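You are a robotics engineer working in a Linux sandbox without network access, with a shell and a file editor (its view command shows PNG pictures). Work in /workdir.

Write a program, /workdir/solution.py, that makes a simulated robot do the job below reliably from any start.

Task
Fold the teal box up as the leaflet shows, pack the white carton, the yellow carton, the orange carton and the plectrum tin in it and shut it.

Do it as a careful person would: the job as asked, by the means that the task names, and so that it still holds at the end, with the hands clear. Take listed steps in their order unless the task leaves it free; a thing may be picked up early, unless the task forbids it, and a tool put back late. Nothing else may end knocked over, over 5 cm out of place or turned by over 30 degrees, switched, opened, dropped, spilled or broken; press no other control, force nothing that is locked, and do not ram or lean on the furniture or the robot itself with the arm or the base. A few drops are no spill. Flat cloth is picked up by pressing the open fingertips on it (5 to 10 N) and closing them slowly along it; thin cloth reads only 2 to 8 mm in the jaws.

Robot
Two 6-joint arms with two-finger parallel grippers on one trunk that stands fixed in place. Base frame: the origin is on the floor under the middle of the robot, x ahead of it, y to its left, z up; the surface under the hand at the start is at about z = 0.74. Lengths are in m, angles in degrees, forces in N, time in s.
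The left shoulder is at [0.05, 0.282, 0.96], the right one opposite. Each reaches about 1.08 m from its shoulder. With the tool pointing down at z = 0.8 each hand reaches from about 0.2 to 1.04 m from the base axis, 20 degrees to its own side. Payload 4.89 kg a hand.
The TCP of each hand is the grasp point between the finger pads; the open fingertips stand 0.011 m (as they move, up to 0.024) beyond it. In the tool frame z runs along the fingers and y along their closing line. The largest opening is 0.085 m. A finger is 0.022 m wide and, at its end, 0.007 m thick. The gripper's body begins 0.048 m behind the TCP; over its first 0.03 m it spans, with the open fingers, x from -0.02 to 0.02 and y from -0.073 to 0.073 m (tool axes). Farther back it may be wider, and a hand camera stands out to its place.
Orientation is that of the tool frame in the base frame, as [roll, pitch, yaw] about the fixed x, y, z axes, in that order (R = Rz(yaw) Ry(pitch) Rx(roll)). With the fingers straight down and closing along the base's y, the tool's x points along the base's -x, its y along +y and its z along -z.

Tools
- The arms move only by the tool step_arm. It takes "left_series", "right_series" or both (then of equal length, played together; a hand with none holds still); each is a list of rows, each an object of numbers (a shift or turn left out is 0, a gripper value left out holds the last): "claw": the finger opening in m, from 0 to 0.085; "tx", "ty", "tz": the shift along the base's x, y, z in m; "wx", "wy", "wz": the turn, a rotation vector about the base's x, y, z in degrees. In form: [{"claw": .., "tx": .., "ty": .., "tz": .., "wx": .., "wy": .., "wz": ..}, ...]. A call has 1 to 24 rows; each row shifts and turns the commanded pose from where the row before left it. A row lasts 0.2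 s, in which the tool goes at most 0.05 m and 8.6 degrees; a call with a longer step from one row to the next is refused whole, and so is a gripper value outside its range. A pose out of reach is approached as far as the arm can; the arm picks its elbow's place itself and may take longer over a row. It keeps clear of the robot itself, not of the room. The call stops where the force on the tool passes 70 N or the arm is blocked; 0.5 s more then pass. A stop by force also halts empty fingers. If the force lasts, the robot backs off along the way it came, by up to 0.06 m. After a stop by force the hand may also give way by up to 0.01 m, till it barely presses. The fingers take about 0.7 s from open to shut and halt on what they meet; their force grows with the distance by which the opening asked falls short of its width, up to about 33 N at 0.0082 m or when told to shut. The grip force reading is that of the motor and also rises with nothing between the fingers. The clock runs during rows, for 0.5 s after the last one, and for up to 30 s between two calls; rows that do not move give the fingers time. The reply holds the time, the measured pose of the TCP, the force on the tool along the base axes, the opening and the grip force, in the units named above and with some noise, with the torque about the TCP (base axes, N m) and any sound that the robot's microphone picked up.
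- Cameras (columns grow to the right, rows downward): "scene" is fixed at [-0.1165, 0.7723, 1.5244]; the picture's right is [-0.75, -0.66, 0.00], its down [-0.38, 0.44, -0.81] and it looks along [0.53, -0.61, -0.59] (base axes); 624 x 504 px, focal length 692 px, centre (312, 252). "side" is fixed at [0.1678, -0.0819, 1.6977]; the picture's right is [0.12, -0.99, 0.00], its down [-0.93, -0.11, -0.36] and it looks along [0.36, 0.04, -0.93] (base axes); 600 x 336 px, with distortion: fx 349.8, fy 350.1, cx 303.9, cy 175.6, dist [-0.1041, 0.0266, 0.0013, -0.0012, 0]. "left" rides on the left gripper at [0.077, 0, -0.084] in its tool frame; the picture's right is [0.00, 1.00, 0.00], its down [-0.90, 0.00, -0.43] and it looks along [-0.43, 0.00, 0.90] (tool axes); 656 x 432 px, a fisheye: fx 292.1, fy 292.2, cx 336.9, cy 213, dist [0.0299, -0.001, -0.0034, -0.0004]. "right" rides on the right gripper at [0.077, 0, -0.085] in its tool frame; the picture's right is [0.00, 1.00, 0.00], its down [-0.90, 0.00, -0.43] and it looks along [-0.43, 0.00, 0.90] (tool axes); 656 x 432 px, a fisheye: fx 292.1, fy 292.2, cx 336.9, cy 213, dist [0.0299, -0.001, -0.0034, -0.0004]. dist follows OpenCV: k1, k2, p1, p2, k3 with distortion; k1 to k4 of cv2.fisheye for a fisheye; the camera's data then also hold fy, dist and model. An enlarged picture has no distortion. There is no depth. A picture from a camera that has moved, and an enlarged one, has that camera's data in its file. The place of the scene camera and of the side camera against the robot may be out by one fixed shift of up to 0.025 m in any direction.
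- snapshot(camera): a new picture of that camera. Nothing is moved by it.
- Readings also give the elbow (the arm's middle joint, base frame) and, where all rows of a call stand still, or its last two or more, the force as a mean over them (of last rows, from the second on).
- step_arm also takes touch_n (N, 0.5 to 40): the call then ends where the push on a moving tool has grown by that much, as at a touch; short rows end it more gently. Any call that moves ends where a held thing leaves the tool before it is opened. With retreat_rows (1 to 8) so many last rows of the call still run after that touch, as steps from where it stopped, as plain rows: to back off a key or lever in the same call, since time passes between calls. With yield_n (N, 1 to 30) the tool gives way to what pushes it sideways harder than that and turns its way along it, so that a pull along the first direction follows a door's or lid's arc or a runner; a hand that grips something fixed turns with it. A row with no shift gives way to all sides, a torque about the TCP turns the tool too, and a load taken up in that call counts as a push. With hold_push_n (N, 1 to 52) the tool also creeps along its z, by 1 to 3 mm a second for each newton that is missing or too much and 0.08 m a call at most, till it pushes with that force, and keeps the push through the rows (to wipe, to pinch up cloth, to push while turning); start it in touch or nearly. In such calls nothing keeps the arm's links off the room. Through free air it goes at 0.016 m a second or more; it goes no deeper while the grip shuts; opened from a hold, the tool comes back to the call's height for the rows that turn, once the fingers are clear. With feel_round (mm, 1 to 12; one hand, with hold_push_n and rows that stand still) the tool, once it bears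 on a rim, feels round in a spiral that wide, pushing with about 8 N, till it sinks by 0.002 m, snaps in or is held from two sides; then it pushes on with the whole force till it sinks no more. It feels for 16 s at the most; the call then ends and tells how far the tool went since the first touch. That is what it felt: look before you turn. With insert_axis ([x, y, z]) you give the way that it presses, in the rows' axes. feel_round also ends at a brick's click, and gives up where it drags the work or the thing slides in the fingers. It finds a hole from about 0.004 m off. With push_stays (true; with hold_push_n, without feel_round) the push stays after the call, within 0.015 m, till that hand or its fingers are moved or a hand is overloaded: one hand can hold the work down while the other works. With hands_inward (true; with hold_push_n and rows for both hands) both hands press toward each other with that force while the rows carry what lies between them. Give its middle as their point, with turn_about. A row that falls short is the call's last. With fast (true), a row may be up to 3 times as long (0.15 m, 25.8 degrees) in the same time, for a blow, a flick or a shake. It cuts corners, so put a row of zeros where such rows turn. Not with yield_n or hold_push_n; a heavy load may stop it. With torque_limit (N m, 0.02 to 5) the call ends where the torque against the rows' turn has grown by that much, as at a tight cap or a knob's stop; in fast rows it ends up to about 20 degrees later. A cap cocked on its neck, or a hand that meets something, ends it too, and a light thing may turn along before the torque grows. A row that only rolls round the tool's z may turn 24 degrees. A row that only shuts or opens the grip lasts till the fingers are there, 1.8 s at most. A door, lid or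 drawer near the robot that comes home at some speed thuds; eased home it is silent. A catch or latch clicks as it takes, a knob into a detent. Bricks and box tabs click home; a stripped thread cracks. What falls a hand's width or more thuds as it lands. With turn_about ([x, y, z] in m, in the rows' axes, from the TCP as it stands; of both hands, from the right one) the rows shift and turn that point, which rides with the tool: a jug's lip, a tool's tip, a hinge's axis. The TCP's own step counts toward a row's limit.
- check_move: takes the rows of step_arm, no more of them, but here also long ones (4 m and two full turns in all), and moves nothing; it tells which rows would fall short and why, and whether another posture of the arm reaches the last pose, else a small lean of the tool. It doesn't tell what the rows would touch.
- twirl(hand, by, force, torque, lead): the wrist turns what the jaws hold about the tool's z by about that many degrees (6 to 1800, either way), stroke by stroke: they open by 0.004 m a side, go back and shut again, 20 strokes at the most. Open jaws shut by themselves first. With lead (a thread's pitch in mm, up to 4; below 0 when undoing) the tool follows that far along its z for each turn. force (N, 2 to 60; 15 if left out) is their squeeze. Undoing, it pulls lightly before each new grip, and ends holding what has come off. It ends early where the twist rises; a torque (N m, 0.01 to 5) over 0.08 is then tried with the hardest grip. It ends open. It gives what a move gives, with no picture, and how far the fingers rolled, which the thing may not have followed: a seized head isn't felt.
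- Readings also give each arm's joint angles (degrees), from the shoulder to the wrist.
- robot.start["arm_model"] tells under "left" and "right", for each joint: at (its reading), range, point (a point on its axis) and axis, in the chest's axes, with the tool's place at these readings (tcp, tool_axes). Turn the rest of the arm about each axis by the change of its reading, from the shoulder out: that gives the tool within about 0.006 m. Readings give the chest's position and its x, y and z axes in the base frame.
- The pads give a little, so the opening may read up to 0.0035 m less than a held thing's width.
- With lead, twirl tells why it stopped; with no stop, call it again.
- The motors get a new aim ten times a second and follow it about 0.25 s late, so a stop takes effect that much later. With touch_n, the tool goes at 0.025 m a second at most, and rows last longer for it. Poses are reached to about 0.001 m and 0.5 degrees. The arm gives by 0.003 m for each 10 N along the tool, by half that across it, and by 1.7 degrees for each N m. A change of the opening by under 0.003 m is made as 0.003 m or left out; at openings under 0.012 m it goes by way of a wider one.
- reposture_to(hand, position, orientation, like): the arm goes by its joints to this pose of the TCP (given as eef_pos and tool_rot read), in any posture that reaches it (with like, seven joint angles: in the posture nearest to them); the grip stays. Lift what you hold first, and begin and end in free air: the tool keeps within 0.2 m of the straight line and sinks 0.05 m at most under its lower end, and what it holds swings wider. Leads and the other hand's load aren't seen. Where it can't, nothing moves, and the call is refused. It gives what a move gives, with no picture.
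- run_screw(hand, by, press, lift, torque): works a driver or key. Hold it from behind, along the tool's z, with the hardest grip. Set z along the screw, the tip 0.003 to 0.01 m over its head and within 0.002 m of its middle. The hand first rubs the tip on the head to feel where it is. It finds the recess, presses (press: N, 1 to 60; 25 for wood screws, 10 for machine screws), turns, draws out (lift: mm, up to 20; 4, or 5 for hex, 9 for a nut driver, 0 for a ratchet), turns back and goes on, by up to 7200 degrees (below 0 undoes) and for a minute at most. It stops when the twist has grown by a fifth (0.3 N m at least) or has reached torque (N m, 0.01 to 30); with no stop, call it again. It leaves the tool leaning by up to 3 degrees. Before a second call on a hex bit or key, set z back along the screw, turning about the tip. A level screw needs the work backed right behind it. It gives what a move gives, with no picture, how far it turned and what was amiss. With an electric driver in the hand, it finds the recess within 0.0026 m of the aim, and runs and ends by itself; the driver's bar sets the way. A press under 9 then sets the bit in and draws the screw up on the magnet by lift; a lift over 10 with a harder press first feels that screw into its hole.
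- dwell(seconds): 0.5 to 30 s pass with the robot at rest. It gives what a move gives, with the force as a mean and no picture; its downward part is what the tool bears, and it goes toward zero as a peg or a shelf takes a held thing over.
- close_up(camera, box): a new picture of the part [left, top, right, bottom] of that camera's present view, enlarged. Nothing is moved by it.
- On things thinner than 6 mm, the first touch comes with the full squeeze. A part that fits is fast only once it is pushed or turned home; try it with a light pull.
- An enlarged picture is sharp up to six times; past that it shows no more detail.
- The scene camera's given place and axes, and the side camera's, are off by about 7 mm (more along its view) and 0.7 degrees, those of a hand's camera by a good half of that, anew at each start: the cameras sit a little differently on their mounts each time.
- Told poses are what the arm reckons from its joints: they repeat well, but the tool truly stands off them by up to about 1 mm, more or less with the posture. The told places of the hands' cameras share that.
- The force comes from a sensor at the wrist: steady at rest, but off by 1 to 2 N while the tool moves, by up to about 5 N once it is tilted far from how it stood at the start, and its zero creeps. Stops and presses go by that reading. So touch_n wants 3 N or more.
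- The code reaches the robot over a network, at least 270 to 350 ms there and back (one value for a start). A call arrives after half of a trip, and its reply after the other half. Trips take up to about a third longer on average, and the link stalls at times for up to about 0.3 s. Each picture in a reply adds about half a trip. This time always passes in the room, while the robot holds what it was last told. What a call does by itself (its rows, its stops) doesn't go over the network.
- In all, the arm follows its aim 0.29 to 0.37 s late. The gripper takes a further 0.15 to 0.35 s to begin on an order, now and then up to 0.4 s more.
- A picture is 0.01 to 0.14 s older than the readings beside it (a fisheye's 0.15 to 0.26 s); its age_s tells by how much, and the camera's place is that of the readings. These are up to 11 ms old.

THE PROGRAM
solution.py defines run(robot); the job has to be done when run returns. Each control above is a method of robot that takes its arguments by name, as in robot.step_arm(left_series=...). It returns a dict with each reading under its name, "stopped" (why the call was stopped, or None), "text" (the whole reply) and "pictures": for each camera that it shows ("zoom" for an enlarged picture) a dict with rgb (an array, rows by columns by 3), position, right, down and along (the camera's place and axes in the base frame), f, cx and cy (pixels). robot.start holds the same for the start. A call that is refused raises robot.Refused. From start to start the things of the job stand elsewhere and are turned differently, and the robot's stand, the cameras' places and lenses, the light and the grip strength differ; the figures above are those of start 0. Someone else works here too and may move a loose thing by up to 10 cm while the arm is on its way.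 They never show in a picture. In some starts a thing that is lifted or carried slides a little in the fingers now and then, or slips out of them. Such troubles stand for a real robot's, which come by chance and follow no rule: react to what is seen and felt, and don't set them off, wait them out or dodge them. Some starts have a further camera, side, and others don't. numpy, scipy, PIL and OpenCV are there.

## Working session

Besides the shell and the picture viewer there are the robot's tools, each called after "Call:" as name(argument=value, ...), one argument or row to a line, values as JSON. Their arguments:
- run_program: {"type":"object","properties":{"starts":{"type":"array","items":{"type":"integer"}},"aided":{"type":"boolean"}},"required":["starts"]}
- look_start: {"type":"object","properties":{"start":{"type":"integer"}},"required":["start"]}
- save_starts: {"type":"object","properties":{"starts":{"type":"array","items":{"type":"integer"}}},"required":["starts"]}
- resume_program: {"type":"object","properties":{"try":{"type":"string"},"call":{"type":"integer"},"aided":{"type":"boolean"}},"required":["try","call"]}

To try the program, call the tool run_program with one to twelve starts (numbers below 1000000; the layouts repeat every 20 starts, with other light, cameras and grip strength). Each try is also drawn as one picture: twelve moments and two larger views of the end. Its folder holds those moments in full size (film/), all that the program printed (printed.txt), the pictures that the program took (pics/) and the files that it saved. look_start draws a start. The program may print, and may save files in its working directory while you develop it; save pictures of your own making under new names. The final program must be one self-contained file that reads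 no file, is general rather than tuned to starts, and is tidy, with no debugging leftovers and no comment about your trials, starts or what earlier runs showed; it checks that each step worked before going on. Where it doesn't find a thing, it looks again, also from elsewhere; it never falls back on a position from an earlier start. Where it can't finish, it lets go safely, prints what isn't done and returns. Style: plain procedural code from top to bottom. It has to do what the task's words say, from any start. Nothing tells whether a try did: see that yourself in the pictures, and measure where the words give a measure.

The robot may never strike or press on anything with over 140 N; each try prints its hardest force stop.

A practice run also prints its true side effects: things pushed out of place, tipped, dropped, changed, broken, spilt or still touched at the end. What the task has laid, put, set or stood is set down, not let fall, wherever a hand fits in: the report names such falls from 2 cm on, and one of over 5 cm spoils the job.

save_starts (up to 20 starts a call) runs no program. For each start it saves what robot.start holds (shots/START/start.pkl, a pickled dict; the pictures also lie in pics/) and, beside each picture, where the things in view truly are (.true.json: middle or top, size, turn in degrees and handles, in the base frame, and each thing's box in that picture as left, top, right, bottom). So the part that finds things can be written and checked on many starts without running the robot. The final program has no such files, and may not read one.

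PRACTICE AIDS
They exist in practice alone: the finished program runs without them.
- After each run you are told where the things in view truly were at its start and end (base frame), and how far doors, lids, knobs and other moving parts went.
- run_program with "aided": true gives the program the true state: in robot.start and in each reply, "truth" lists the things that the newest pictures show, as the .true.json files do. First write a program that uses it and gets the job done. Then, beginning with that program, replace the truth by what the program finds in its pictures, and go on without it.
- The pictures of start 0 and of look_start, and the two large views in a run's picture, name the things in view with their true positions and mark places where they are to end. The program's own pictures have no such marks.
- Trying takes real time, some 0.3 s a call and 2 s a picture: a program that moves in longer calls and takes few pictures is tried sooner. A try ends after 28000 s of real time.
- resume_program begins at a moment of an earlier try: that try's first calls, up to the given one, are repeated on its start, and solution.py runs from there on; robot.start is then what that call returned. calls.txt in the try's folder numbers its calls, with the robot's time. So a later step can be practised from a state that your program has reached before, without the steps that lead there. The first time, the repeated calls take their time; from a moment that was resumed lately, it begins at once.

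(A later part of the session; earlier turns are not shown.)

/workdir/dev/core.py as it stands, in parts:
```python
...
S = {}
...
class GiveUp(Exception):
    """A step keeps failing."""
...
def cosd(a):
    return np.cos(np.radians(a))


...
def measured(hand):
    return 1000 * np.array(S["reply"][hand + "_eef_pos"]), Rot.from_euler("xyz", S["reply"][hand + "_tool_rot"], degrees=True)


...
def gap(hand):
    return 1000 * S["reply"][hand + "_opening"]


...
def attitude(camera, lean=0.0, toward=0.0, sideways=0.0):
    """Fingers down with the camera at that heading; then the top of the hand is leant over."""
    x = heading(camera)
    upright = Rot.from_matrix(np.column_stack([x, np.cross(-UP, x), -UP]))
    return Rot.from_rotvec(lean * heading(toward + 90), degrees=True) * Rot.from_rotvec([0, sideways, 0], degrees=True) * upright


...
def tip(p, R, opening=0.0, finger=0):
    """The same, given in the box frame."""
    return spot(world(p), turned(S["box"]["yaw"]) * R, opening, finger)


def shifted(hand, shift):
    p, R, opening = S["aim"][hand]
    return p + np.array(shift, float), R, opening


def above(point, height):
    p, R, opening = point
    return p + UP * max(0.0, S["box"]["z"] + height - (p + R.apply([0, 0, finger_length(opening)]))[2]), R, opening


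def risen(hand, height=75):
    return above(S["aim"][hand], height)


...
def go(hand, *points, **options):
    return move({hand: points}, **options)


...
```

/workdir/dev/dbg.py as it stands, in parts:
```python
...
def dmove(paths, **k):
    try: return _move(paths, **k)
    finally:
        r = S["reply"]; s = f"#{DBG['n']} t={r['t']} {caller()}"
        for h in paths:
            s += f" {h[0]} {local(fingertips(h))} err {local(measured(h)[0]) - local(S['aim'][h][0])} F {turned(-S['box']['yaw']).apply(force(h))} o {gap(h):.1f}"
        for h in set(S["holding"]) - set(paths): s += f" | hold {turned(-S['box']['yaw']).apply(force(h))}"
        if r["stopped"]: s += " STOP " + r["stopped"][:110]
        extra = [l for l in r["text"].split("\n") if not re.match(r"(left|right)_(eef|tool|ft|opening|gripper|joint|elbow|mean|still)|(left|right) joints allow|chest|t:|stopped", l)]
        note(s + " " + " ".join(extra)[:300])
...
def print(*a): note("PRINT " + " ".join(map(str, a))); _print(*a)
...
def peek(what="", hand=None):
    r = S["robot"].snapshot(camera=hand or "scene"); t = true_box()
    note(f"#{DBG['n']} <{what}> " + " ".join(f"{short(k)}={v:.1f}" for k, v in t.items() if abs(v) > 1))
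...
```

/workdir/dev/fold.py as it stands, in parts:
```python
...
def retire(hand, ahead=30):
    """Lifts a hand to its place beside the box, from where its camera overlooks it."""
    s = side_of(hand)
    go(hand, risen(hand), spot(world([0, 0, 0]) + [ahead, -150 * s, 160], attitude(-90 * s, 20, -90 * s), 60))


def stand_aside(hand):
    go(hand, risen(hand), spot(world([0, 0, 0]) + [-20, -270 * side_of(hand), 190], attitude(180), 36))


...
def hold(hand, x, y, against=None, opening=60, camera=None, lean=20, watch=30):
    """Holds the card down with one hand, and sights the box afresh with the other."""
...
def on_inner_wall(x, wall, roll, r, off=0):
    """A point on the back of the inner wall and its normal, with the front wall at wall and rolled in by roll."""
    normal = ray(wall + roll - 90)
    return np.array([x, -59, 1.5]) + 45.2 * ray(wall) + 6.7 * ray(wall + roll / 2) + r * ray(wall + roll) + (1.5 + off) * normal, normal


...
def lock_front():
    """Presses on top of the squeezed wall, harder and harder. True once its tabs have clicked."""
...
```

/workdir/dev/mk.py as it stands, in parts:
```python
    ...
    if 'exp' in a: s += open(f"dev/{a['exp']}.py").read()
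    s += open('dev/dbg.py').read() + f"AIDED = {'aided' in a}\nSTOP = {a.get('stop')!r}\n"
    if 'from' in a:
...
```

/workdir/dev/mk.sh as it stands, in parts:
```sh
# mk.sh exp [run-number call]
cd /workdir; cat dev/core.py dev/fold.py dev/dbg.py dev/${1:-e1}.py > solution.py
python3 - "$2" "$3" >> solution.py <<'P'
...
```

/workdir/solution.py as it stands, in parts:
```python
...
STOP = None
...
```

Call:
run_program(
  starts=[5,7,1,2],
  aided=true,
)

```text
start 5: the program ran to its end; ended at 897 s after 407 calls; force stops 0; side effects: none; picture: runs/054_start5/film.png
truly, at the start (base frame, m): teal box middle [0.49, 0.043, 0.741], turned 97.0 degrees; white carton middle [0.367, 0.375, 0.75], turned -44.0 degrees; teal box inside top [0.488, 0.042, 0.743], turned 97.0 degrees; yellow carton middle [0.475, 0.318, 0.75], turned -32.0 degrees; orange carton middle [0.476, -0.152, 0.75], turned -92.0 degrees; plectrum tin middle [0.379, -0.2, 0.748], turned -135.0 degrees; teal box left side middle [0.505, -0.071, 0.741], turned to 0.0 degrees (shut 90.0, open 0.0); teal box left front ear middle [0.588, -0.06, 0.741], turned to -0.0 degrees (shut 90.0, open 0.0); teal box left back ear middle [0.424, -0.081, 0.741], turned to 0.0 degrees (shut 90.0, open 0.0); teal box right front ear middle [0.559, 0.166, 0.741], turned to -0.0 degrees (shut 90.0, open 0.0); teal box front wall middle [0.571, 0.053, 0.741], turned to -0.0 degrees (shut 90.0, open 0.0); teal box wall top middle [0.597, 0.056, 0.741], turned to -0.0 degrees (shut 90.0, open 0.0); box folding leaflet middle [0.847, 0.067, 0.873], turned -94.0 degrees; teal box inner wall middle [0.622, 0.06, 0.741], turned to -0.0 degrees (shut 90.0, open 0.0); teal box back wall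 middle [0.409, 0.032, 0.741], turned to -0.0 degrees (shut 90.0, open 0.0); teal box left lid wing middle [0.344, -0.081, 0.741], turned to 0.0 degrees (shut 90.0, open 0.0)
truly, at the end (base frame, m): teal box middle [0.497, 0.021, 0.741], turned -89.0 degrees; white carton middle [0.497, 0.048, 0.753], turned 0.0 degrees; teal box inside top [0.499, 0.021, 0.743], turned -89.0 degrees; yellow carton middle [0.498, 0.08, 0.753], turned 0.0 degrees; orange carton middle [0.499, 0.016, 0.753], turned 0.0 degrees; plectrum tin middle [0.376, -0.234, 0.748], turned -148.0 degrees; teal box right side middle [0.498, -0.071, 0.764], turned to 90.8 degrees (shut 90.0, open 0.0); teal box left side middle [0.496, 0.112, 0.764], turned to 90.6 degrees (shut 90.0, open 0.0); teal box left lid wing middle [0.623, 0.109, 0.82], turned to 90.7 degrees (shut 90.0, open 0.0); teal box right lid wing middle [0.625, -0.065, 0.82], turned to 89.9 degrees (shut 90.0, open 0.0); teal box right front ear middle [0.442, -0.043, 0.764], turned to 89.6 degrees (shut 90.0, open 0.0); teal box left front ear middle [0.441, 0.083, 0.764], turned to 89.6 degrees (shut 90.0, open 0.0); teal box left back ear middle [0.554, 0.087, 0.764], turned to 86.7 degrees (shut 90.0, open 0.0); teal box right back ear middle [0.555, -0.044, 0.764], turned to 86.8 degrees (shut 90.0, open 0.0); teal box wall top middle [0.441, 0.02, 0.787], turned to 80.1 degrees (shut 90.0, open 0.0); teal box inner wall middle [0.445, 0.02, 0.766], turned to 98.8 degrees (shut 90.0, open 0.0)
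truly, parts that move: teal box left side turns from 90 (shut) to 0 (open) degrees: 0 at the start, 0 to 160.5 on the way, 90.6 at the end; teal box left front ear turns from 90 (shut) to 0 (open) degrees: -0 at the start, -77.7 to 152.9 on the way, 89.6 at the end; teal box left back ear turns from 90 (shut) to 0 (open) degrees: 0 at the start, -77.7 to 148.1 on the way, 86.7 at the end; teal box right front ear turns from 90 (shut) to 0 (open) degrees: -0 at the start, -77.3 to 152.6 on the way, 89.6 at the end; teal box front wall turns from 90 (shut) to 0 (open) degrees: -0 at the start, -0.1 to 90.8 on the way, 89.4 at the end; teal box wall top turns from 90 (shut) to 0 (open) degrees: -0 at the start, -0 to 91.2 on the way, 80.1 at the end; teal box inner wall turns from 90 (shut) to 0 (open) degrees: -0 at the start, -0.2 to 108.9 on the way, 98.8 at the end; teal box back wall turns from 90 (shut) to 0 (open) degrees: -0 at the start, -0.1 to 85.3 on the way, 40.7 at the end
Trying again to fold the right side: the box does not slide to its place
Trying again to pack the orange carton: it slipped out of the fingers
Trying again to pack the orange carton: the orange carton is not in sight
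Trying again to pack the plectrum tin: the plectrum tin is not in sight
Trying again to pack the plectrum tin: the plectrum tin is not in sight
Trying again to pack the plectrum tin: the plectrum tin is not in sight
Trying again to pack the plectrum tin: the plectrum tin is not in sight
The job is not done: could not pack the plectrum tin

start 7: the program ran to its end; ended at 460 s after 198 calls; force stops 0; side effects: none; picture: runs/054_start7/film.png
truly, at the start (base frame, m): teal box middle [0.499, -0.093, 0.742], turned 179.0 degrees; white carton middle [0.475, 0.22, 0.75], turned -84.0 degrees; teal box inside top [0.499, -0.095, 0.743], turned 179.0 degrees; yellow carton middle [0.599, 0.226, 0.75], turned 169.0 degrees; orange carton middle [0.632, -0.392, 0.75], turned -110.0 degrees; plectrum tin middle [0.544, -0.368, 0.748], turned -138.0 degrees; teal box left lid wing middle [0.598, -0.256, 0.742], turned to 0.0 degrees (shut 90.0, open 0.0); teal box lid flap middle [0.493, -0.323, 0.741], turned to 0.0 degrees (shut 90.0, open 0.0); teal box lid middle [0.495, -0.251, 0.742], turned to -0.0 degrees (shut 90.0, open 0.0); teal box left back ear middle [0.611, -0.177, 0.742], turned to 0.0 degrees (shut 90.0, open 0.0); teal box back wall middle [0.497, -0.175, 0.742], turned to 0.0 degrees (shut 90.0, open 0.0); teal box right lid wing middle [0.391, -0.251, 0.742], turned to 0.0 degrees (shut 90.0, open 0.0); teal box left front ear middle [0.615, -0.011, 0.742], turned to -0.0 degrees (shut 90.0, open 0.0); teal box inner wall middle [0.502, 0.04, 0.742], turned to 0.0 degrees (shut 90.0, open 0.0); teal box left side middle [0.613, -0.096, 0.742], turned to -0.0 degrees (shut 90.0, open 0.0); teal box wall top middle [0.502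, 0.015, 0.742], turned to 0.0 degrees (shut 90.0, open 0.0)
truly, at the end (base frame, m): teal box middle [0.547, -0.001, 0.742], turned -81.0 degrees; white carton middle [0.475, 0.22, 0.75], turned -84.0 degrees; teal box inside top [0.549, -0.001, 0.743], turned -81.0 degrees; yellow carton middle [0.599, 0.226, 0.75], turned 169.0 degrees; orange carton middle [0.632, -0.392, 0.75], turned -110.0 degrees; plectrum tin middle [0.538, -0.4, 0.748], turned -138.0 degrees; teal box left side middle [0.532, 0.093, 0.764], turned to 81.7 degrees (shut 90.0, open 0.0); teal box left back ear middle [0.605, 0.12, 0.762], turned to -38.7 degrees (shut 90.0, open 0.0); teal box left front ear middle [0.475, 0.056, 0.768], turned to 77.0 degrees (shut 90.0, open 0.0); teal box inner wall middle [0.467, -0.014, 0.796], turned to 36.7 degrees (shut 90.0, open 0.0); teal box right side middle [0.562, -0.092, 0.764], turned to 89.1 degrees (shut 90.0, open 0.0); teal box right front ear middle [0.5, -0.073, 0.764], turned to 85.9 degrees (shut 90.0, open 0.0); teal box left lid wing middle [0.69, 0.126, 0.742], turned to 0.2 degrees (shut 90.0, open 0.0); teal box wall top middle [0.455, -0.016, 0.774], turned to 46.3 degrees (shut 90.0, open 0.0); teal box front wall middle [0.472, -0.013, 0.756], turned to 40.7 degrees (shut 90.0, open 0.0); teal box right back ear middle [0.639, -0.095, 0.764], turned to -37.9 degrees (shut 90.0, open 0.0)
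truly, parts that move: teal box left lid wing turns from 90 (shut) to 0 (open) degrees: 0 at the start, 0 to 0.2 on the way, 0.2 at the end; teal box lid flap turns from 90 (shut) to 0 (open) degrees: 0 at the start, 0 to 0 on the way, 0 at the end; teal box lid turns from 90 (shut) to 0 (open) degrees: -0 at the start, -0 to 0.1 on the way, 0 at the end; teal box left back ear turns from 90 (shut) to 0 (open) degrees: 0 at the start, -75.8 to 0 on the way, -38.7 at the end; teal box back wall turns from 90 (shut) to 0 (open) degrees: 0 at the start, -1.7 to 1.1 on the way, -0.2 at the end; teal box right lid wing turns from 90 (shut) to 0 (open) degrees: 0 at the start, 0 to 1.3 on the way, 1.3 at the end; teal box left front ear turns from 90 (shut) to 0 (open) degrees: -0 at the start, -75.9 to 152.5 on the way, 77 at the end; teal box inner wall turns from 90 (shut) to 0 (open) degrees: 0 at the start, -1.5 to 79.6 on the way, 36.7 at the end
Trying again to roll the front wall: the tabs have not clicked into the floor
Trying again to roll the front wall: the holding fingers are not where they belong
Trying again to roll the front wall: the tabs have not clicked into the floor
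Trying again to roll the front wall: the tabs have not clicked into the floor
The job is not done: could not roll the front wall

start 1: the program ran to its end; ended at 761 s after 326 calls; force stops 0; side effects: none; picture: runs/054_start1/film.png
truly, at the start (base frame, m): teal box middle [0.612, -0.07, 0.741], turned -99.0 degrees; white carton middle [0.511, 0.273, 0.75], turned 40.0 degrees; teal box inside top [0.614, -0.071, 0.743], turned -99.0 degrees; yellow carton middle [0.632, 0.3, 0.75], turned 38.0 degrees; orange carton middle [0.655, -0.317, 0.75], turned -125.0 degrees; plectrum tin middle [0.522, -0.313, 0.748], turned -169.0 degrees; teal box right back ear middle [0.676, -0.195, 0.741], turned to 0.0 degrees (shut 90.0, open 0.0); teal box right side middle [0.595, -0.183, 0.741], turned to 0.0 degrees (shut 90.0, open 0.0); teal box left front ear middle [0.546, 0.055, 0.741], turned to -0.0 degrees (shut 90.0, open 0.0); teal box left side middle [0.629, 0.042, 0.741], turned to 0.0 degrees (shut 90.0, open 0.0); teal box right lid wing middle [0.756, -0.197, 0.741], turned to 0.0 degrees (shut 90.0, open 0.0); teal box right front ear middle [0.512, -0.171, 0.741], turned to -0.0 degrees (shut 90.0, open 0.0); teal box left back ear middle [0.71, 0.03, 0.741], turned to 0.0 degrees (shut 90.0, open 0.0); teal box back wall middle [0.693, -0.083, 0.741], turned to -0.0 degrees (shut 90.0, open 0.0); teal box front wall middle [0.532, -0.058, 0.741], turned to -0.0 degrees (shut 90.0, open 0.0); teal box wall top middle [0.506, -0.054, 0.741], turned to -0.0 degrees (shut 90.0, open 0.0)
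truly, at the end (base frame, m): teal box middle [0.495, 0.004, 0.741], turned -91.0 degrees; white carton middle [0.498, 0.03, 0.753], turned -2.0 degrees; teal box inside top [0.496, 0.003, 0.743], turned -91.0 degrees; yellow carton middle [0.498, 0.062, 0.753], turned -2.0 degrees; orange carton middle [0.498, -0.002, 0.753], turned 178.0 degrees; plectrum tin middle [0.495, -0.047, 0.751], turned -81.0 degrees; teal box right lid wing middle [0.497, -0.084, 0.769], turned to 89.4 degrees (shut 90.0, open 0.0); teal box right side middle [0.492, -0.088, 0.764], turned to 90.9 degrees (shut 90.0, open 0.0); teal box left side middle [0.497, 0.095, 0.764], turned to 90.7 degrees (shut 90.0, open 0.0); teal box left lid wing middle [0.502, 0.09, 0.769], turned to 90.2 degrees (shut 90.0, open 0.0); teal box left front ear middle [0.44, 0.068, 0.764], turned to 89.6 degrees (shut 90.0, open 0.0); teal box right front ear middle [0.437, -0.058, 0.764], turned to 89.6 degrees (shut 90.0, open 0.0); teal box right back ear middle [0.549, -0.064, 0.764], turned to 89.4 degrees (shut 90.0, open 0.0); teal box left back ear middle [0.552, 0.068, 0.764], turned to 89.4 degrees (shut 90.0, open 0.0); teal box wall top middle [0.439, 0.005, 0.787], turned to 82.1 degrees (shut 90.0, open 0.0); teal box lid middle [0.502, 0.003, 0.785], turned to 93.9 degrees (shut 90.0, open 0.0)
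truly, parts that move: teal box right back ear turns from 90 (shut) to 0 (open) degrees: 0 at the start, -76.9 to 148.8 on the way, 89.4 at the end; teal box right side turns from 90 (shut) to 0 (open) degrees: 0 at the start, 0 to 160.3 on the way, 90.9 at the end; teal box left front ear turns from 90 (shut) to 0 (open) degrees: -0 at the start, -76.3 to 152.1 on the way, 89.6 at the end; teal box left side turns from 90 (shut) to 0 (open) degrees: 0 at the start, 0 to 160.1 on the way, 90.7 at the end; teal box right lid wing turns from 90 (shut) to 0 (open) degrees: 0 at the start, 0 to 165.4 on the way, 89.4 at the end; teal box right front ear turns from 90 (shut) to 0 (open) degrees: -0 at the start, -77 to 152.3 on the way, 89.6 at the end; teal box left back ear turns from 90 (shut) to 0 (open) degrees: 0 at the start, -76.3 to 148.2 on the way, 89.4 at the end; teal box back wall turns from 90 (shut) to 0 (open) degrees: -0 at the start, -0.1 to 87.2 on the way, 87.2 at the end
Trying again to pack the white carton: it slipped out of the fingers
The box is folded, packed and shut.

start 2: the program ran to its end; ended at 419 s after 173 calls; force stops 0; side effects: none; picture: runs/054_start2/film.png
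truly, at the start (base frame, m): teal box middle [0.463, -0.009, 0.741], turned -108.0 degrees; white carton middle [0.465, 0.221, 0.75], turned -117.0 degrees; teal box inside top [0.464, -0.009, 0.743], turned -108.0 degrees; yellow carton middle [0.582, 0.245, 0.75], turned -96.0 degrees; orange carton middle [0.524, -0.244, 0.75], turned 113.0 degrees; plectrum tin middle [0.417, -0.265, 0.748], turned -151.0 degrees; teal box left side middle [0.497, 0.1, 0.741], turned to 0.0 degrees (shut 90.0, open 0.0); teal box left back ear middle [0.574, 0.076, 0.741], turned to 0.0 degrees (shut 90.0, open 0.0); teal box left front ear middle [0.417, 0.126, 0.741], turned to -0.0 degrees (shut 90.0, open 0.0); teal box left lid wing middle [0.647, 0.041, 0.741], turned to 0.0 degrees (shut 90.0, open 0.0); teal box back wall middle [0.541, -0.033, 0.741], turned to -0.0 degrees (shut 90.0, open 0.0); teal box front wall middle [0.385, 0.016, 0.741], turned to -0.0 degrees (shut 90.0, open 0.0); teal box right lid wing middle [0.585, -0.156, 0.741], turned to 0.0 degrees (shut 90.0, open 0.0); teal box wall top middle [0.36, 0.024, 0.741], turned to -0.0 degrees (shut 90.0, open 0.0); teal box inner wall middle [0.336, 0.032, 0.741], turned to 0.0 degrees (shut 90.0, open 0.0); teal box lid middle [0.614, -0.056, 0.741], turned to -0.0 degrees (shut 90.0, open 0.0)
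truly, at the end (base frame, m): teal box middle [0.512, 0.011, 0.742], turned -84.0 degrees; white carton middle [0.465, 0.221, 0.75], turned -117.0 degrees; teal box inside top [0.514, 0.011, 0.743], turned -84.0 degrees; yellow carton middle [0.582, 0.245, 0.75], turned -96.0 degrees; orange carton middle [0.524, -0.244, 0.75], turned 113.0 degrees; plectrum tin middle [0.417, -0.265, 0.748], turned -151.0 degrees; teal box left side middle [0.501, 0.105, 0.764], turned to 80.7 degrees (shut 90.0, open 0.0); teal box left back ear middle [0.575, 0.129, 0.761], turned to -36.7 degrees (shut 90.0, open 0.0); teal box left front ear middle [0.442, 0.071, 0.768], turned to 76.3 degrees (shut 90.0, open 0.0); teal box right side middle [0.522, -0.081, 0.764], turned to 89.0 degrees (shut 90.0, open 0.0); teal box right front ear middle [0.462, -0.059, 0.765], turned to 86.2 degrees (shut 90.0, open 0.0); teal box right back ear middle [0.599, -0.088, 0.764], turned to -38.6 degrees (shut 90.0, open 0.0); teal box inner wall middle [0.431, 0.002, 0.796], turned to 33.4 degrees (shut 90.0, open 0.0); teal box left lid wing middle [0.661, 0.131, 0.742], turned to 0.2 degrees (shut 90.0, open 0.0); teal box wall top middle [0.419, 0.0, 0.774], turned to 49.6 degrees (shut 90.0, open 0.0); teal box front wall middle [0.436, 0.002, 0.756], turned to 40.6 degrees (shut 90.0, open 0.0)
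truly, parts that move: teal box left side turns from 90 (shut) to 0 (open) degrees: 0 at the start, 0 to 160.5 on the way, 80.7 at the end; teal box left back ear turns from 90 (shut) to 0 (open) degrees: 0 at the start, -77.4 to 0 on the way, -36.7 at the end; teal box left front ear turns from 90 (shut) to 0 (open) degrees: -0 at the start, -77.5 to 153 on the way, 76.3 at the end; teal box left lid wing turns from 90 (shut) to 0 (open) degrees: 0 at the start, 0 to 0.2 on the way, 0.2 at the end; teal box back wall turns from 90 (shut) to 0 (open) degrees: -0 at the start, -1.3 to 0.6 on the way, -0.4 at the end; teal box front wall turns from 90 (shut) to 0 (open) degrees: -0 at the start, -0.1 to 90.7 on the way, 40.6 at the end; teal box right lid wing turns from 90 (shut) to 0 (open) degrees: 0 at the start, 0 to 1.3 on the way, 1.3 at the end; teal box wall top turns from 90 (shut) to 0 (open) degrees: -0 at the start, -0 to 97.9 on the way, 49.6 at the end
Trying again to roll the front wall: the tabs have not clicked into the floor
Trying again to roll the front wall: the holding fingers are not where they belong
Trying again to roll the front wall: the tabs have not clicked into the floor
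Trying again to roll the front wall: the tabs have not clicked into the floor
The job is not done: could not roll the front wall
```

```bash
cd /workdir; cat > dev/lg.sh <<'E'
#!/bin/bash
# lg.sh RUN from-pattern lines
cut -c1-${4:-215} /workdir/runs/$1/log.txt | grep -v "retire<\|stand_aside" | sed 's/ STOP stopped in row \([0-9]*\).*as much as was.*/ TOUCH \1/; s/<insist//' | awk "/$2/{f=1} f" | head -${3:-40}
E
chmod +x dev/lg.sh; dev/lg.sh 054_start2 "== 8" 22; echo; dev/lg.sh 054_start7 "roll the front" 18; echo; dev/lg.sh 054_start1 "roll the front" 19
```

```text
== 8 roll the front wall
#104 BOX hold<roll_front [489.6   2.2 -90.5] moved [ 0.5 -0.4  0. ] err [ 0.6  0.2 -0.5] front=37 ledge=36 inner=25 LS=88 LFE=87 LBE=-38 RS=87 RFE=86 RBE=-39
#105 t=241.1 roll_front r [  31.2 -122.3   48.1] err [ 0.2  1.6 -0.7] F [ 0.4 -0.9  0.4] o 0.0 | hold [-0.6  0.5 30.6] 
#107 t=249.4 roll_front r [ 30.3 -38.8  46.3] err [-0.7  2.1  1. ] F [ 0.5 -1.1  4.8] o 0.0 | hold [-0.3 -0.  31. ] 
#109 t=253.3 roll_front l [-32.3 -46.7  35.4] err [-0.2 -0.7 -0.5] F [ 0.3 -0.1  0. ] o 56.4 
#110 t=255.3 roll_front l [-31.6 -41.8  27.2] err [0.4 0.2 1.7] F [-0.1 -2.2  4.8] o 39.5 
#111 t=257.6 roll_front r [ 54.1 -51.7  70.9] err [-1.   3.4  1. ] F [-0.2 -0.4  0.1] o 0.0 
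#113 t=261.7 roll_front l [-32.2 -46.9  18.3] err [-0.2  0.3  1. ] F [-0.1  0.3  3.5] o 28.9 
#114 t=263.3 roll_front l [-31.8 -49.9  15.9] err [ 0.2 -0.   1.3] F [-0.7  0.   3.6] o 22.8 
#115 t=265.1 roll_front l [-31.6 -51.1  15.9] err [0.4 1.6 3.6] F [-0.6  2.5  9.6] o 21.3 
#116 t=266.8 roll_front l [-31.9 -53.3  15.8] err [0.1 2.3 4.9] F [ 0.6  4.2 11.9] o 18.8 
#117 t=268.7 roll_front l [-31.9 -53.4  15.8] err [0.1 2.2 4.9] F [ 0.5  3.8 11.9] o 18.4 
#118 t=271.5 roll_front l [-32.2 -53.3  16.7] err [-0.   2.2  5.1] F [-0.2  0.2  1.3] o 30.4 
PRINT Trying again to roll the front wall: the tabs have not clicked into the floor
#122 t=286.0 press_on<hold l [-47.9  55.5   7.1] err [ 0.2  0.5 -0.1] F [-0.4 -0.4  0.5] o 60.4 
#123 t=288.5 press_on<hold l [-47.8  54.    5.7] err [ 0.5 -1.2 -2.2] F [-1.1  0.5 25.3] o 63.6 
#124 BOX hold<roll_front [511.1  60.2 -80.6] moved [21.5 58.   9.9] err [0.1 1.2 0.4] front=52 ledge=52(57) inner=52(47) LS=90 LFE=87 LBE=-37 RS=90 RFE=87 RBE=-39
PRINT Trying again to roll the front wall: the holding fingers are not where they belong
#129 t=302.9 settle<hold r [90.4  3.2 29. ] err [-1.1  3.3  1.1] F [-0.3 -0.   0.7] o 35.9 
#130 t=304.3 settle<hold r [89.8  2.5 28.7] err [-1.7  2.6  0.8] F [ 0.1 -0.2  0.4] o 2.9 
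#131 t=306.8 settle<hold r [90.1  2.6 29.1] err [-1.3  2.8  1.2] F [-0.3 -0.1  0.5] o 2.9 
#132 t=308.4 settle<hold r [89.7  2.5 29.5] err [-1.7  2.7  1.6] F [-0.6 -0.4  0.2] o 35.9 

== 9 roll the front wall
#129 BOX hold<roll_front [529.5 -35.  -89. ] moved [ 0.2 -0.4  0. ] err [ 0.5  1.  -0. ] front=37 ledge=35 inner=25 LS=86 LFE=87 LBE=-39 RS=88 RFE=86 RBE=-38
#130 t=287.5 roll_front r [  30.4 -123.7   49.5] err [-0.5  0.1  0.6] F [-0.7  0.2  0.6] o 0.0 | hold [-0.4 -0.7 29.7] 
#132 t=295.6 roll_front r [ 29.8 -41.2  48.2] err [-1.  -0.5  3. ] F [ 0.1 -1.2  5.6] o 0.0 | hold [-1.5 -0.1 31.2] 
#134 t=299.5 roll_front l [-32.3 -46.6  35.4] err [-0.2 -0.6 -0.4] F [-1.7  0.1  0.5] o 56.0 
#135 t=301.5 roll_front l [-31.6 -41.9  27.5] err [0.3 0.1 2. ] F [-1.  -1.2  5.8] o 39.6 
#136 t=303.6 roll_front r [ 54.1 -55.1  72.1] err [-0.8 -0.2  2.1] F [-0.4  0.2  0.2] o 0.0 
#138 t=307.6 roll_front l [-32.2 -47.4  19. ] err [-0.2 -0.1  1.7] F [-1.   1.5  3.6] o 28.4 
#139 t=309.1 roll_front l [-32.  -50.2  16. ] err [ 0.1 -0.   1.5] F [-1.4  0.7  3.8] o 23.6 
#140 t=310.9 roll_front l [-32.2 -51.7  15.6] err [-0.2  1.1  3.4] F [-0.5  2.7  9.9] o 21.6 
#141 t=312.6 roll_front l [-32.2 -54.3  16. ] err [-0.1  1.4  5.2] F [-0.   4.7 11.2] o 18.8 
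#142 t=314.6 roll_front l [-32.2 -54.4  16. ] err [-0.1  1.3  5.2] F [ 0.4  4.1 11.2] o 18.8 
#143 t=317.4 roll_front l [-32.5 -54.6  17. ] err [-0.2  1.   5.4] F [-1.3  0.8  1.4] o 30.8 
PRINT Trying again to roll the front wall: the tabs have not clicked into the floor
#147 t=331.9 press_on<hold l [-48.1  55.3   6.5] err [-0.2  0.3 -0.5] F [-2.   0.9  1.3] o 59.6 
#148 t=333.8 press_on<hold l [-47.9  53.8   5.6] err [ 0.3 -1.4 -2.3] F [-2.1  1.7 21.8] o 63.6 
#149 BOX hold<roll_front [533.3 -11.5 -88.3] moved [ 3.8 23.4  0.7] err [ 1.3  1.5 -0.3] front=52 ledge=35 inner=50 LS=90 LFE=87 LBE=-39 RS=90 RFE=86 RBE=-38
PRINT Trying again to roll the front wall: the holding fingers are not where they belong

== 8 roll the front wall
#113 BOX hold<roll_front [577.8   2.7 -90.6] moved [-0.2  0.2 -0. ] err [ 0.8  0.7 -0.6] front=37 ledge=37 inner=25 LS=87 LFE=86 LBE=-40 RS=88 RFE=87 RBE=-39
#114 t=266.6 roll_front r [  31.7 -123.6   47.7] err [ 0.5  0.2 -1.1] F [ 1.3 -0.3  1.5] o 0.0 | hold [ 0.  -1.7 31.3] 
#116 t=275.5 roll_front r [ 30.  -40.6  46.1] err [-1.   0.2  0.9] F [0.8 0.1 3.8] o 0.0 | hold [ 0.1  0.  30.6] 
#118 t=279.7 roll_front l [-32.2 -46.5  35.5] err [-0.1 -0.5 -0.2] F [ 1.3 -0.2  0.9] o 55.5 
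#120 t=283.8 roll_front l [-31.7 -42.1  26.9] err [ 0.2 -0.   1.4] F [1.6 0.5 6.1] o 39.6 
#121 t=286.0 roll_front r [ 53.8 -53.8  70.7] err [-1.2  1.3  0.7] F [0.9 0.5 0.6] o 0.0 
#123 t=290.1 roll_front l [-32.1 -47.   19. ] err [-0.   0.2  1.7] F [-0.9  1.   4.8] o 29.1 
#124 t=292.5 roll_front l [-31.8 -50.3  16.5] err [ 0.2 -0.1  1.8] F [-0.6 -0.8  4.2] o 24.3 
#125 t=295.0 roll_front l [-31.5 -52.7  15.3] err [0.5 0.3 3. ] F [-0.1  0.   7.4] o 21.9 
#126 t=297.6 roll_front l [-31.6 -55.   15.4] err [0.4 1.  4.6] F [-0.1  1.  11.7] o 17.1 
#127 t=300.5 roll_front l [-31.8 -56.3  14.7] err [ 0.1 -0.2  4. ] F [-0.5 -3.2 12. ] o 9.6 
#128 t=301.7 lock_front<roll_front r [ 53.7 -53.8  53. ] err [-1.3  1.3  1. ] F [1.7 0.1 0.9] o 0.0 
#129 t=304.3 lock_front<roll_front r [ 53.5 -53.4  48.4] err [-1.4  1.6 10.4] F [ 2.4 -3.6 24.6] o 0.0 heard: click, click
#130 t=305.8 lock_front<roll_front r [ 53.8 -53.7  70.9] err [-1.2  1.3  0.9] F [0.9 0.2 0. ] o 0.0 
#131 t=308.6 roll_front l [-32.1 -56.   14.7] err [0.1 0.1 3.2] F [ 0.  -0.1  0.5] o 30.3 
#134 BOX roll_front [577.7   1.7 -90.2] moved [-0.1 -0.9  0.4] err [-0.3 -0.3 -0.2] front=89 ledge=90(82) inner=90(97) LS=90 LFE=90 LBE=-40 RS=90 RFE=90 RBE=-39
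== 9 fold the left back ear
#136 t=322.5 settle<hold r [90.1  1.7 29.9] err [-1.2  1.8  1.9] F [ 0.4 -0.5  1.1] o 36.0 
```

```bash
cd /workdir; python3 - <<'E'
s=open('dev/fold.py').read()
s=s.replace('''attitude(-90 * s, 20, -90 * s), 60))
''','''attitude(-90 * s, 20, -90 * s), 60), still=1)
    S["aim"][hand] = measured(hand) + (60,)
''').replace('''attitude(180), 36))
''','''attitude(180), 36), still=1)
    S["aim"][hand] = measured(hand) + (36,)
''')
open('dev/fold.py','w').write(s)
s=open('dev/dbg.py').read()
s=s.replace('''o {gap(h):.1f}"''','''o {gap(h):.1f}" + (f" g {r[h + '_gripper_force']:.0f}" if r[h + '_gripper_force'] > 3 else "")''')
open('dev/dbg.py','w').write(s)
E
cat > dev/e1.py <<'E'


def roll_front():
    def push(wall, roll, lean, r, off=0):
        (p, normal), R = on_inner_wall(32, wall, roll, r, off), attitude(-90, lean, -90, 12)
        return tip(p + 5 * normal + R.apply([6, 0, 5]), R)

    def straddle(y, z, lean, slack=1):
        R = attitude(180, lean, -90, -15)
        return tip([-32, y, z], R, (y + 60.5 + slack) / cosd(lean), np.sign(R.apply([0, 1, 0])[1]))

    hold("left", -48, 55, -90)
    first = push(40, 40, 12, 22, off=12)
    go("right", above(first, 125), above(first, 90), first)
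    go("right", push(45, 48, 12, 22), push(60, 52, 4, 22), push(70, 60, -8, 20), push(75, 72, -16, 19), push(78, 84, -20, 18),
       push(80, 96, -22, 18), push(83, 106, -24, 19), push(88, 118, -26, 21), step=4)
    go("left", risen("left"), straddle(-21, 88, 18, 12), straddle(-21, 44, 18, 12))
    go("left", straddle(-20, 36, 18, 3), straddle(-21, 28, 14), step=4, still=2); peek()
    go("right", shifted("right", [5, -5, 30]), tip([55, -55, 70], attitude(-90, 0, 0, 14)), step=20)
    for p in ([straddle(-26, 20, 8), straddle(-32, 14.5, 3)], [straddle(-37, 12, 0)], [straddle(-40, 12, 0)], [straddle(-43, 12.5, 0)], [straddle(-46, 13, 0)], [straddle(-49, 13.5, 0)], [straddle(-52, 14, 0)]):
        go("left", *p, step=3, still=2); peek()
    go("left", S["aim"]["left"][:2] + (0,), still=4); peek()
    locked = 6 < gap("left") < 13 and lock_front()
    go("left", S["aim"]["left"][:2] + (30,), still=4); peek()
    raise GiveUp("x")
E
python3 - <<'E'
exec(open('/workdir/dev/vw.py').read().split('def views_of')[0])
for roll in (112,115,125,138,150,160,170,180): print(roll, on_inner_wall(-32,90,roll,36)[0], on_inner_wall(-32,90,roll,40)[0])
E
python3 dev/mk.py aided exp=e1 from=054_start2:7
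```

```text
112 [-32.  -19.5  38.4] [-32.  -15.8  36.9]
115 [-32.  -20.1  36.4] [-32.  -16.5  34.8]
125 [-32.  -22.7  30.4] [-32.  -19.4  28.1]
138 [-32.  -27.5  23.4] [-32.  -24.9  20.4]
150 [-32.  -33.2  18. ] [-32.  -31.2  14.5]
160 [-32.  -38.7  14.5] [-32.  -37.3  10.8]
170 [-32.  -44.6  12.1] [-32.  -43.9   8.2]
180 [-32.  -50.8  10.7] [-32.  -50.8   6.7]
054_start2 call 102 t 234.0 ['102 234.3 s snapshot']
```

Call:
resume_program(
  try="054_start2",
  call=102,
  aided=true,
)

```text
start 2: the program ran to its end; ended at 294 s after 35 calls; force stops 0; side effects: none; picture: runs/055_start2/film.png
truly, at the start (base frame, m): teal box middle [0.463, -0.009, 0.741], turned -108.0 degrees; white carton middle [0.465, 0.221, 0.75], turned -117.0 degrees; teal box inside top [0.464, -0.009, 0.743], turned -108.0 degrees; yellow carton middle [0.582, 0.245, 0.75], turned -96.0 degrees; orange carton middle [0.524, -0.244, 0.75], turned 113.0 degrees; plectrum tin middle [0.417, -0.265, 0.748], turned -151.0 degrees; teal box left side middle [0.497, 0.1, 0.741], turned to 0.0 degrees (shut 90.0, open 0.0); teal box left back ear middle [0.574, 0.076, 0.741], turned to 0.0 degrees (shut 90.0, open 0.0); teal box left front ear middle [0.417, 0.126, 0.741], turned to -0.0 degrees (shut 90.0, open 0.0); teal box left lid wing middle [0.647, 0.041, 0.741], turned to 0.0 degrees (shut 90.0, open 0.0); teal box back wall middle [0.541, -0.033, 0.741], turned to -0.0 degrees (shut 90.0, open 0.0); teal box front wall middle [0.385, 0.016, 0.741], turned to -0.0 degrees (shut 90.0, open 0.0); teal box right lid wing middle [0.585, -0.156, 0.741], turned to 0.0 degrees (shut 90.0, open 0.0); teal box wall top middle [0.36, 0.024, 0.741], turned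 to -0.0 degrees (shut 90.0, open 0.0); teal box inner wall middle [0.336, 0.032, 0.741], turned to 0.0 degrees (shut 90.0, open 0.0); teal box lid middle [0.614, -0.056, 0.741], turned to -0.0 degrees (shut 90.0, open 0.0)
truly, at the end (base frame, m): teal box middle [0.488, 0.001, 0.742], turned -90.0 degrees; white carton middle [0.465, 0.221, 0.75], turned -117.0 degrees; teal box inside top [0.49, 0.001, 0.743], turned -90.0 degrees; yellow carton middle [0.582, 0.245, 0.75], turned -96.0 degrees; orange carton middle [0.524, -0.244, 0.75], turned 113.0 degrees; plectrum tin middle [0.417, -0.265, 0.748], turned -151.0 degrees; teal box right side middle [0.488, -0.09, 0.764], turned to 90.1 degrees (shut 90.0, open 0.0); teal box left side middle [0.488, 0.093, 0.764], turned to 90.1 degrees (shut 90.0, open 0.0); teal box right back ear middle [0.563, -0.106, 0.764], turned to -38.7 degrees (shut 90.0, open 0.0); teal box left back ear middle [0.564, 0.108, 0.764], turned to -38.4 degrees (shut 90.0, open 0.0); teal box right front ear middle [0.432, -0.061, 0.764], turned to 89.6 degrees (shut 90.0, open 0.0); teal box left front ear middle [0.432, 0.064, 0.764], turned to 89.6 degrees (shut 90.0, open 0.0); teal box wall top middle [0.432, 0.002, 0.787], turned to 80.4 degrees (shut 90.0, open 0.0); teal box right lid wing middle [0.649, -0.103, 0.742], turned to 0.2 degrees (shut 90.0, open 0.0); teal box left lid wing middle [0.649, 0.104, 0.742], turned to 0.1 degrees (shut 90.0, open 0.0); teal box inner wall middle [0.436, 0.002, 0.766], turned to 98.5 degrees (shut 90.0, open 0.0)
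truly, parts that move: teal box left side turns from 90 (shut) to 0 (open) degrees: 0 at the start, 0 to 160.5 on the way, 90.1 at the end; teal box left back ear turns from 90 (shut) to 0 (open) degrees: 0 at the start, -77.4 to 0 on the way, -38.4 at the end; teal box left front ear turns from 90 (shut) to 0 (open) degrees: -0 at the start, -77.5 to 153 on the way, 89.6 at the end; teal box left lid wing turns from 90 (shut) to 0 (open) degrees: 0 at the start, 0 to 0.1 on the way, 0.1 at the end; teal box back wall turns from 90 (shut) to 0 (open) degrees: -0 at the start, -0 to 0.5 on the way, -0 at the end; teal box front wall turns from 90 (shut) to 0 (open) degrees: -0 at the start, -0.1 to 90.7 on the way, 89.4 at the end; teal box right lid wing turns from 90 (shut) to 0 (open) degrees: 0 at the start, 0 to 0.2 on the way, 0.2 at the end; teal box wall top turns from 90 (shut) to 0 (open) degrees: -0 at the start, -0 to 98.3 on the way, 80.4 at the end
The job is not done: x
```

```bash
cd /workdir; dev/lg.sh $(ls runs | tail -1) "==" 50 | sed 's/ \(LFE\|RFE\|LBE\|RBE\|LS\|RS\)=[-0-9.()]*//g'
```

```text
== 8 roll the front wall
#104 BOX hold<roll_front [489.3   2.1 -90.4] moved [ 0.2 -0.5  0.1] err [ 0.3  0.1 -0.4] front=37 ledge=36 inner=25
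#105 t=240.5 roll_front r [  30.3 -124.2   48.9] err [-0.7 -0.4  0.1] F [ 0.5 -0.6  0.4] o 0.0 g 28 | hold [-0.2 -0.  31.1] 
#107 t=248.7 roll_front r [ 29.6 -39.9  48.4] err [-1.2  0.8  3.1] F [-0.2 -1.7  3.9] o 0.0 g 28 | hold [-0.4  0.3 30.4] 
#109 t=252.6 roll_front l [-31.8 -47.2  36.2] err [ 0.2 -0.4  0.5] F [ 0.5 -0.1  0. ] o 54.3 
#110 t=254.8 roll_front l [-31.4 -40.9  25.4] err [0.6 0.2 2.3] F [-0.5 -0.7  4.3] o 42.4 
#111 <> x=489.0 yaw=-90.0 ledge=98.1 inner=19.5 front=90.5
#112 t=257.4 roll_front r [ 53.8 -53.3  72.3] err [-1.2  1.7  2.3] F [ 0.1 -0.4 -0.2] o 0.0 g 28 
#113 t=259.6 roll_front l [-31.5 -45.   16.4] err [0.4 1.5 2.6] F [-0.5  1.   4.6] o 30.0 
#114 <> x=490.0 yaw=-91.0 ledge=98.3 inner=47.0 front=90.5
#115 t=261.6 roll_front l [-31.9 -48.5  14.1] err [0.1 0.6 2.2] F [-1.2  0.5  3.5] o 24.3 g 4 
#116 <> x=489.0 yaw=-91.0 ledge=98.1 inner=57.4 front=90.4
#117 t=263.8 roll_front l [-32.  -49.2  14.1] err [0.1 1.5 2. ] F [0.6 1.3 5.5] o 23.9 g 8 
#118 <> x=489.0 yaw=-91.0 ledge=97.4 inner=59.2 front=89.9
#119 t=265.8 roll_front l [-32.  -51.1  14. ] err [0.1 0.9 1.4] F [-0.4  0.5  3.4] o 22.4 g 16 
#120 <> x=488.0 yaw=-90.0 ledge=95.1 inner=64.2 front=88.6
#121 t=267.8 roll_front l [-31.8 -52.8  14.3] err [0.3 0.7 1.2] F [-0.4  0.8  3.6] o 20.3 g 20 
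#122 <> x=487.0 yaw=-90.0 ledge=88.0 inner=74.6 front=88.5
#123 t=270.4 roll_front l [-31.9 -55.   14.7] err [0.1 0.1 1.1] F [ 0.7 -0.4  2.1] o 15.6 g 11 
#124 <> x=488.0 y=2.0 yaw=-90.0 ledge=75.9 inner=94.1 front=88.8
#125 t=272.5 roll_front l [-32.1 -57.   14.3] err [ 0.  -0.2  0.3] F [-0.2 -0.1  0.9] o 13.1 g 14 
#126 <> x=487.0 y=2.0 yaw=-90.0 ledge=71.0 inner=103.7 front=89.4
#127 t=275.4 roll_front l [-31.7 -56.1  14.4] err [0.4 0.7 0.4] F [-0.6 -0.1  0.1] o 9.1 g 35 
#128 <> x=489.0 yaw=-90.0 ledge=71.0 inner=109.2 front=89.9
#129 t=277.0 lock_front<roll_front r [ 53.6 -53.6  53.3] err [-1.4  1.4  1.3] F [ 0.8 -0.5  0.2] o 0.0 g 28 
#130 t=279.6 lock_front<roll_front r [ 53.6 -53.2  49.4] err [-1.3  1.8 11.4] F [ 2.9 -5.7 23.8] o 0.0 g 25 
#131 t=281.3 lock_front<roll_front r [ 53.5 -53.   49.1] err [-1.3  2.  14.1] F [ 3.5 -7.2 31.4] o 0.0 g 25 
#132 t=283.0 lock_front<roll_front r [ 53.6 -53.   48.3] err [-1.2  1.9 16.3] F [ 5.5 -6.7 37.6] o 0.0 g 25 heard: click, click
#133 t=284.2 lock_front<roll_front r [ 53.9 -53.3  71.5] err [-1.1  1.7  1.5] F [ 0.4 -0.2 -0.6] o 0.0 g 28 
#134 t=286.7 roll_front l [-31.8 -56.6  15.1] err [0.4 0.1 0.2] F [ 0.   0.1 -0.3] o 30.4 
#135 <> x=488.0 yaw=-90.0 ledge=80.4 inner=98.5 front=89.4
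PRINT The job is not done: x
```

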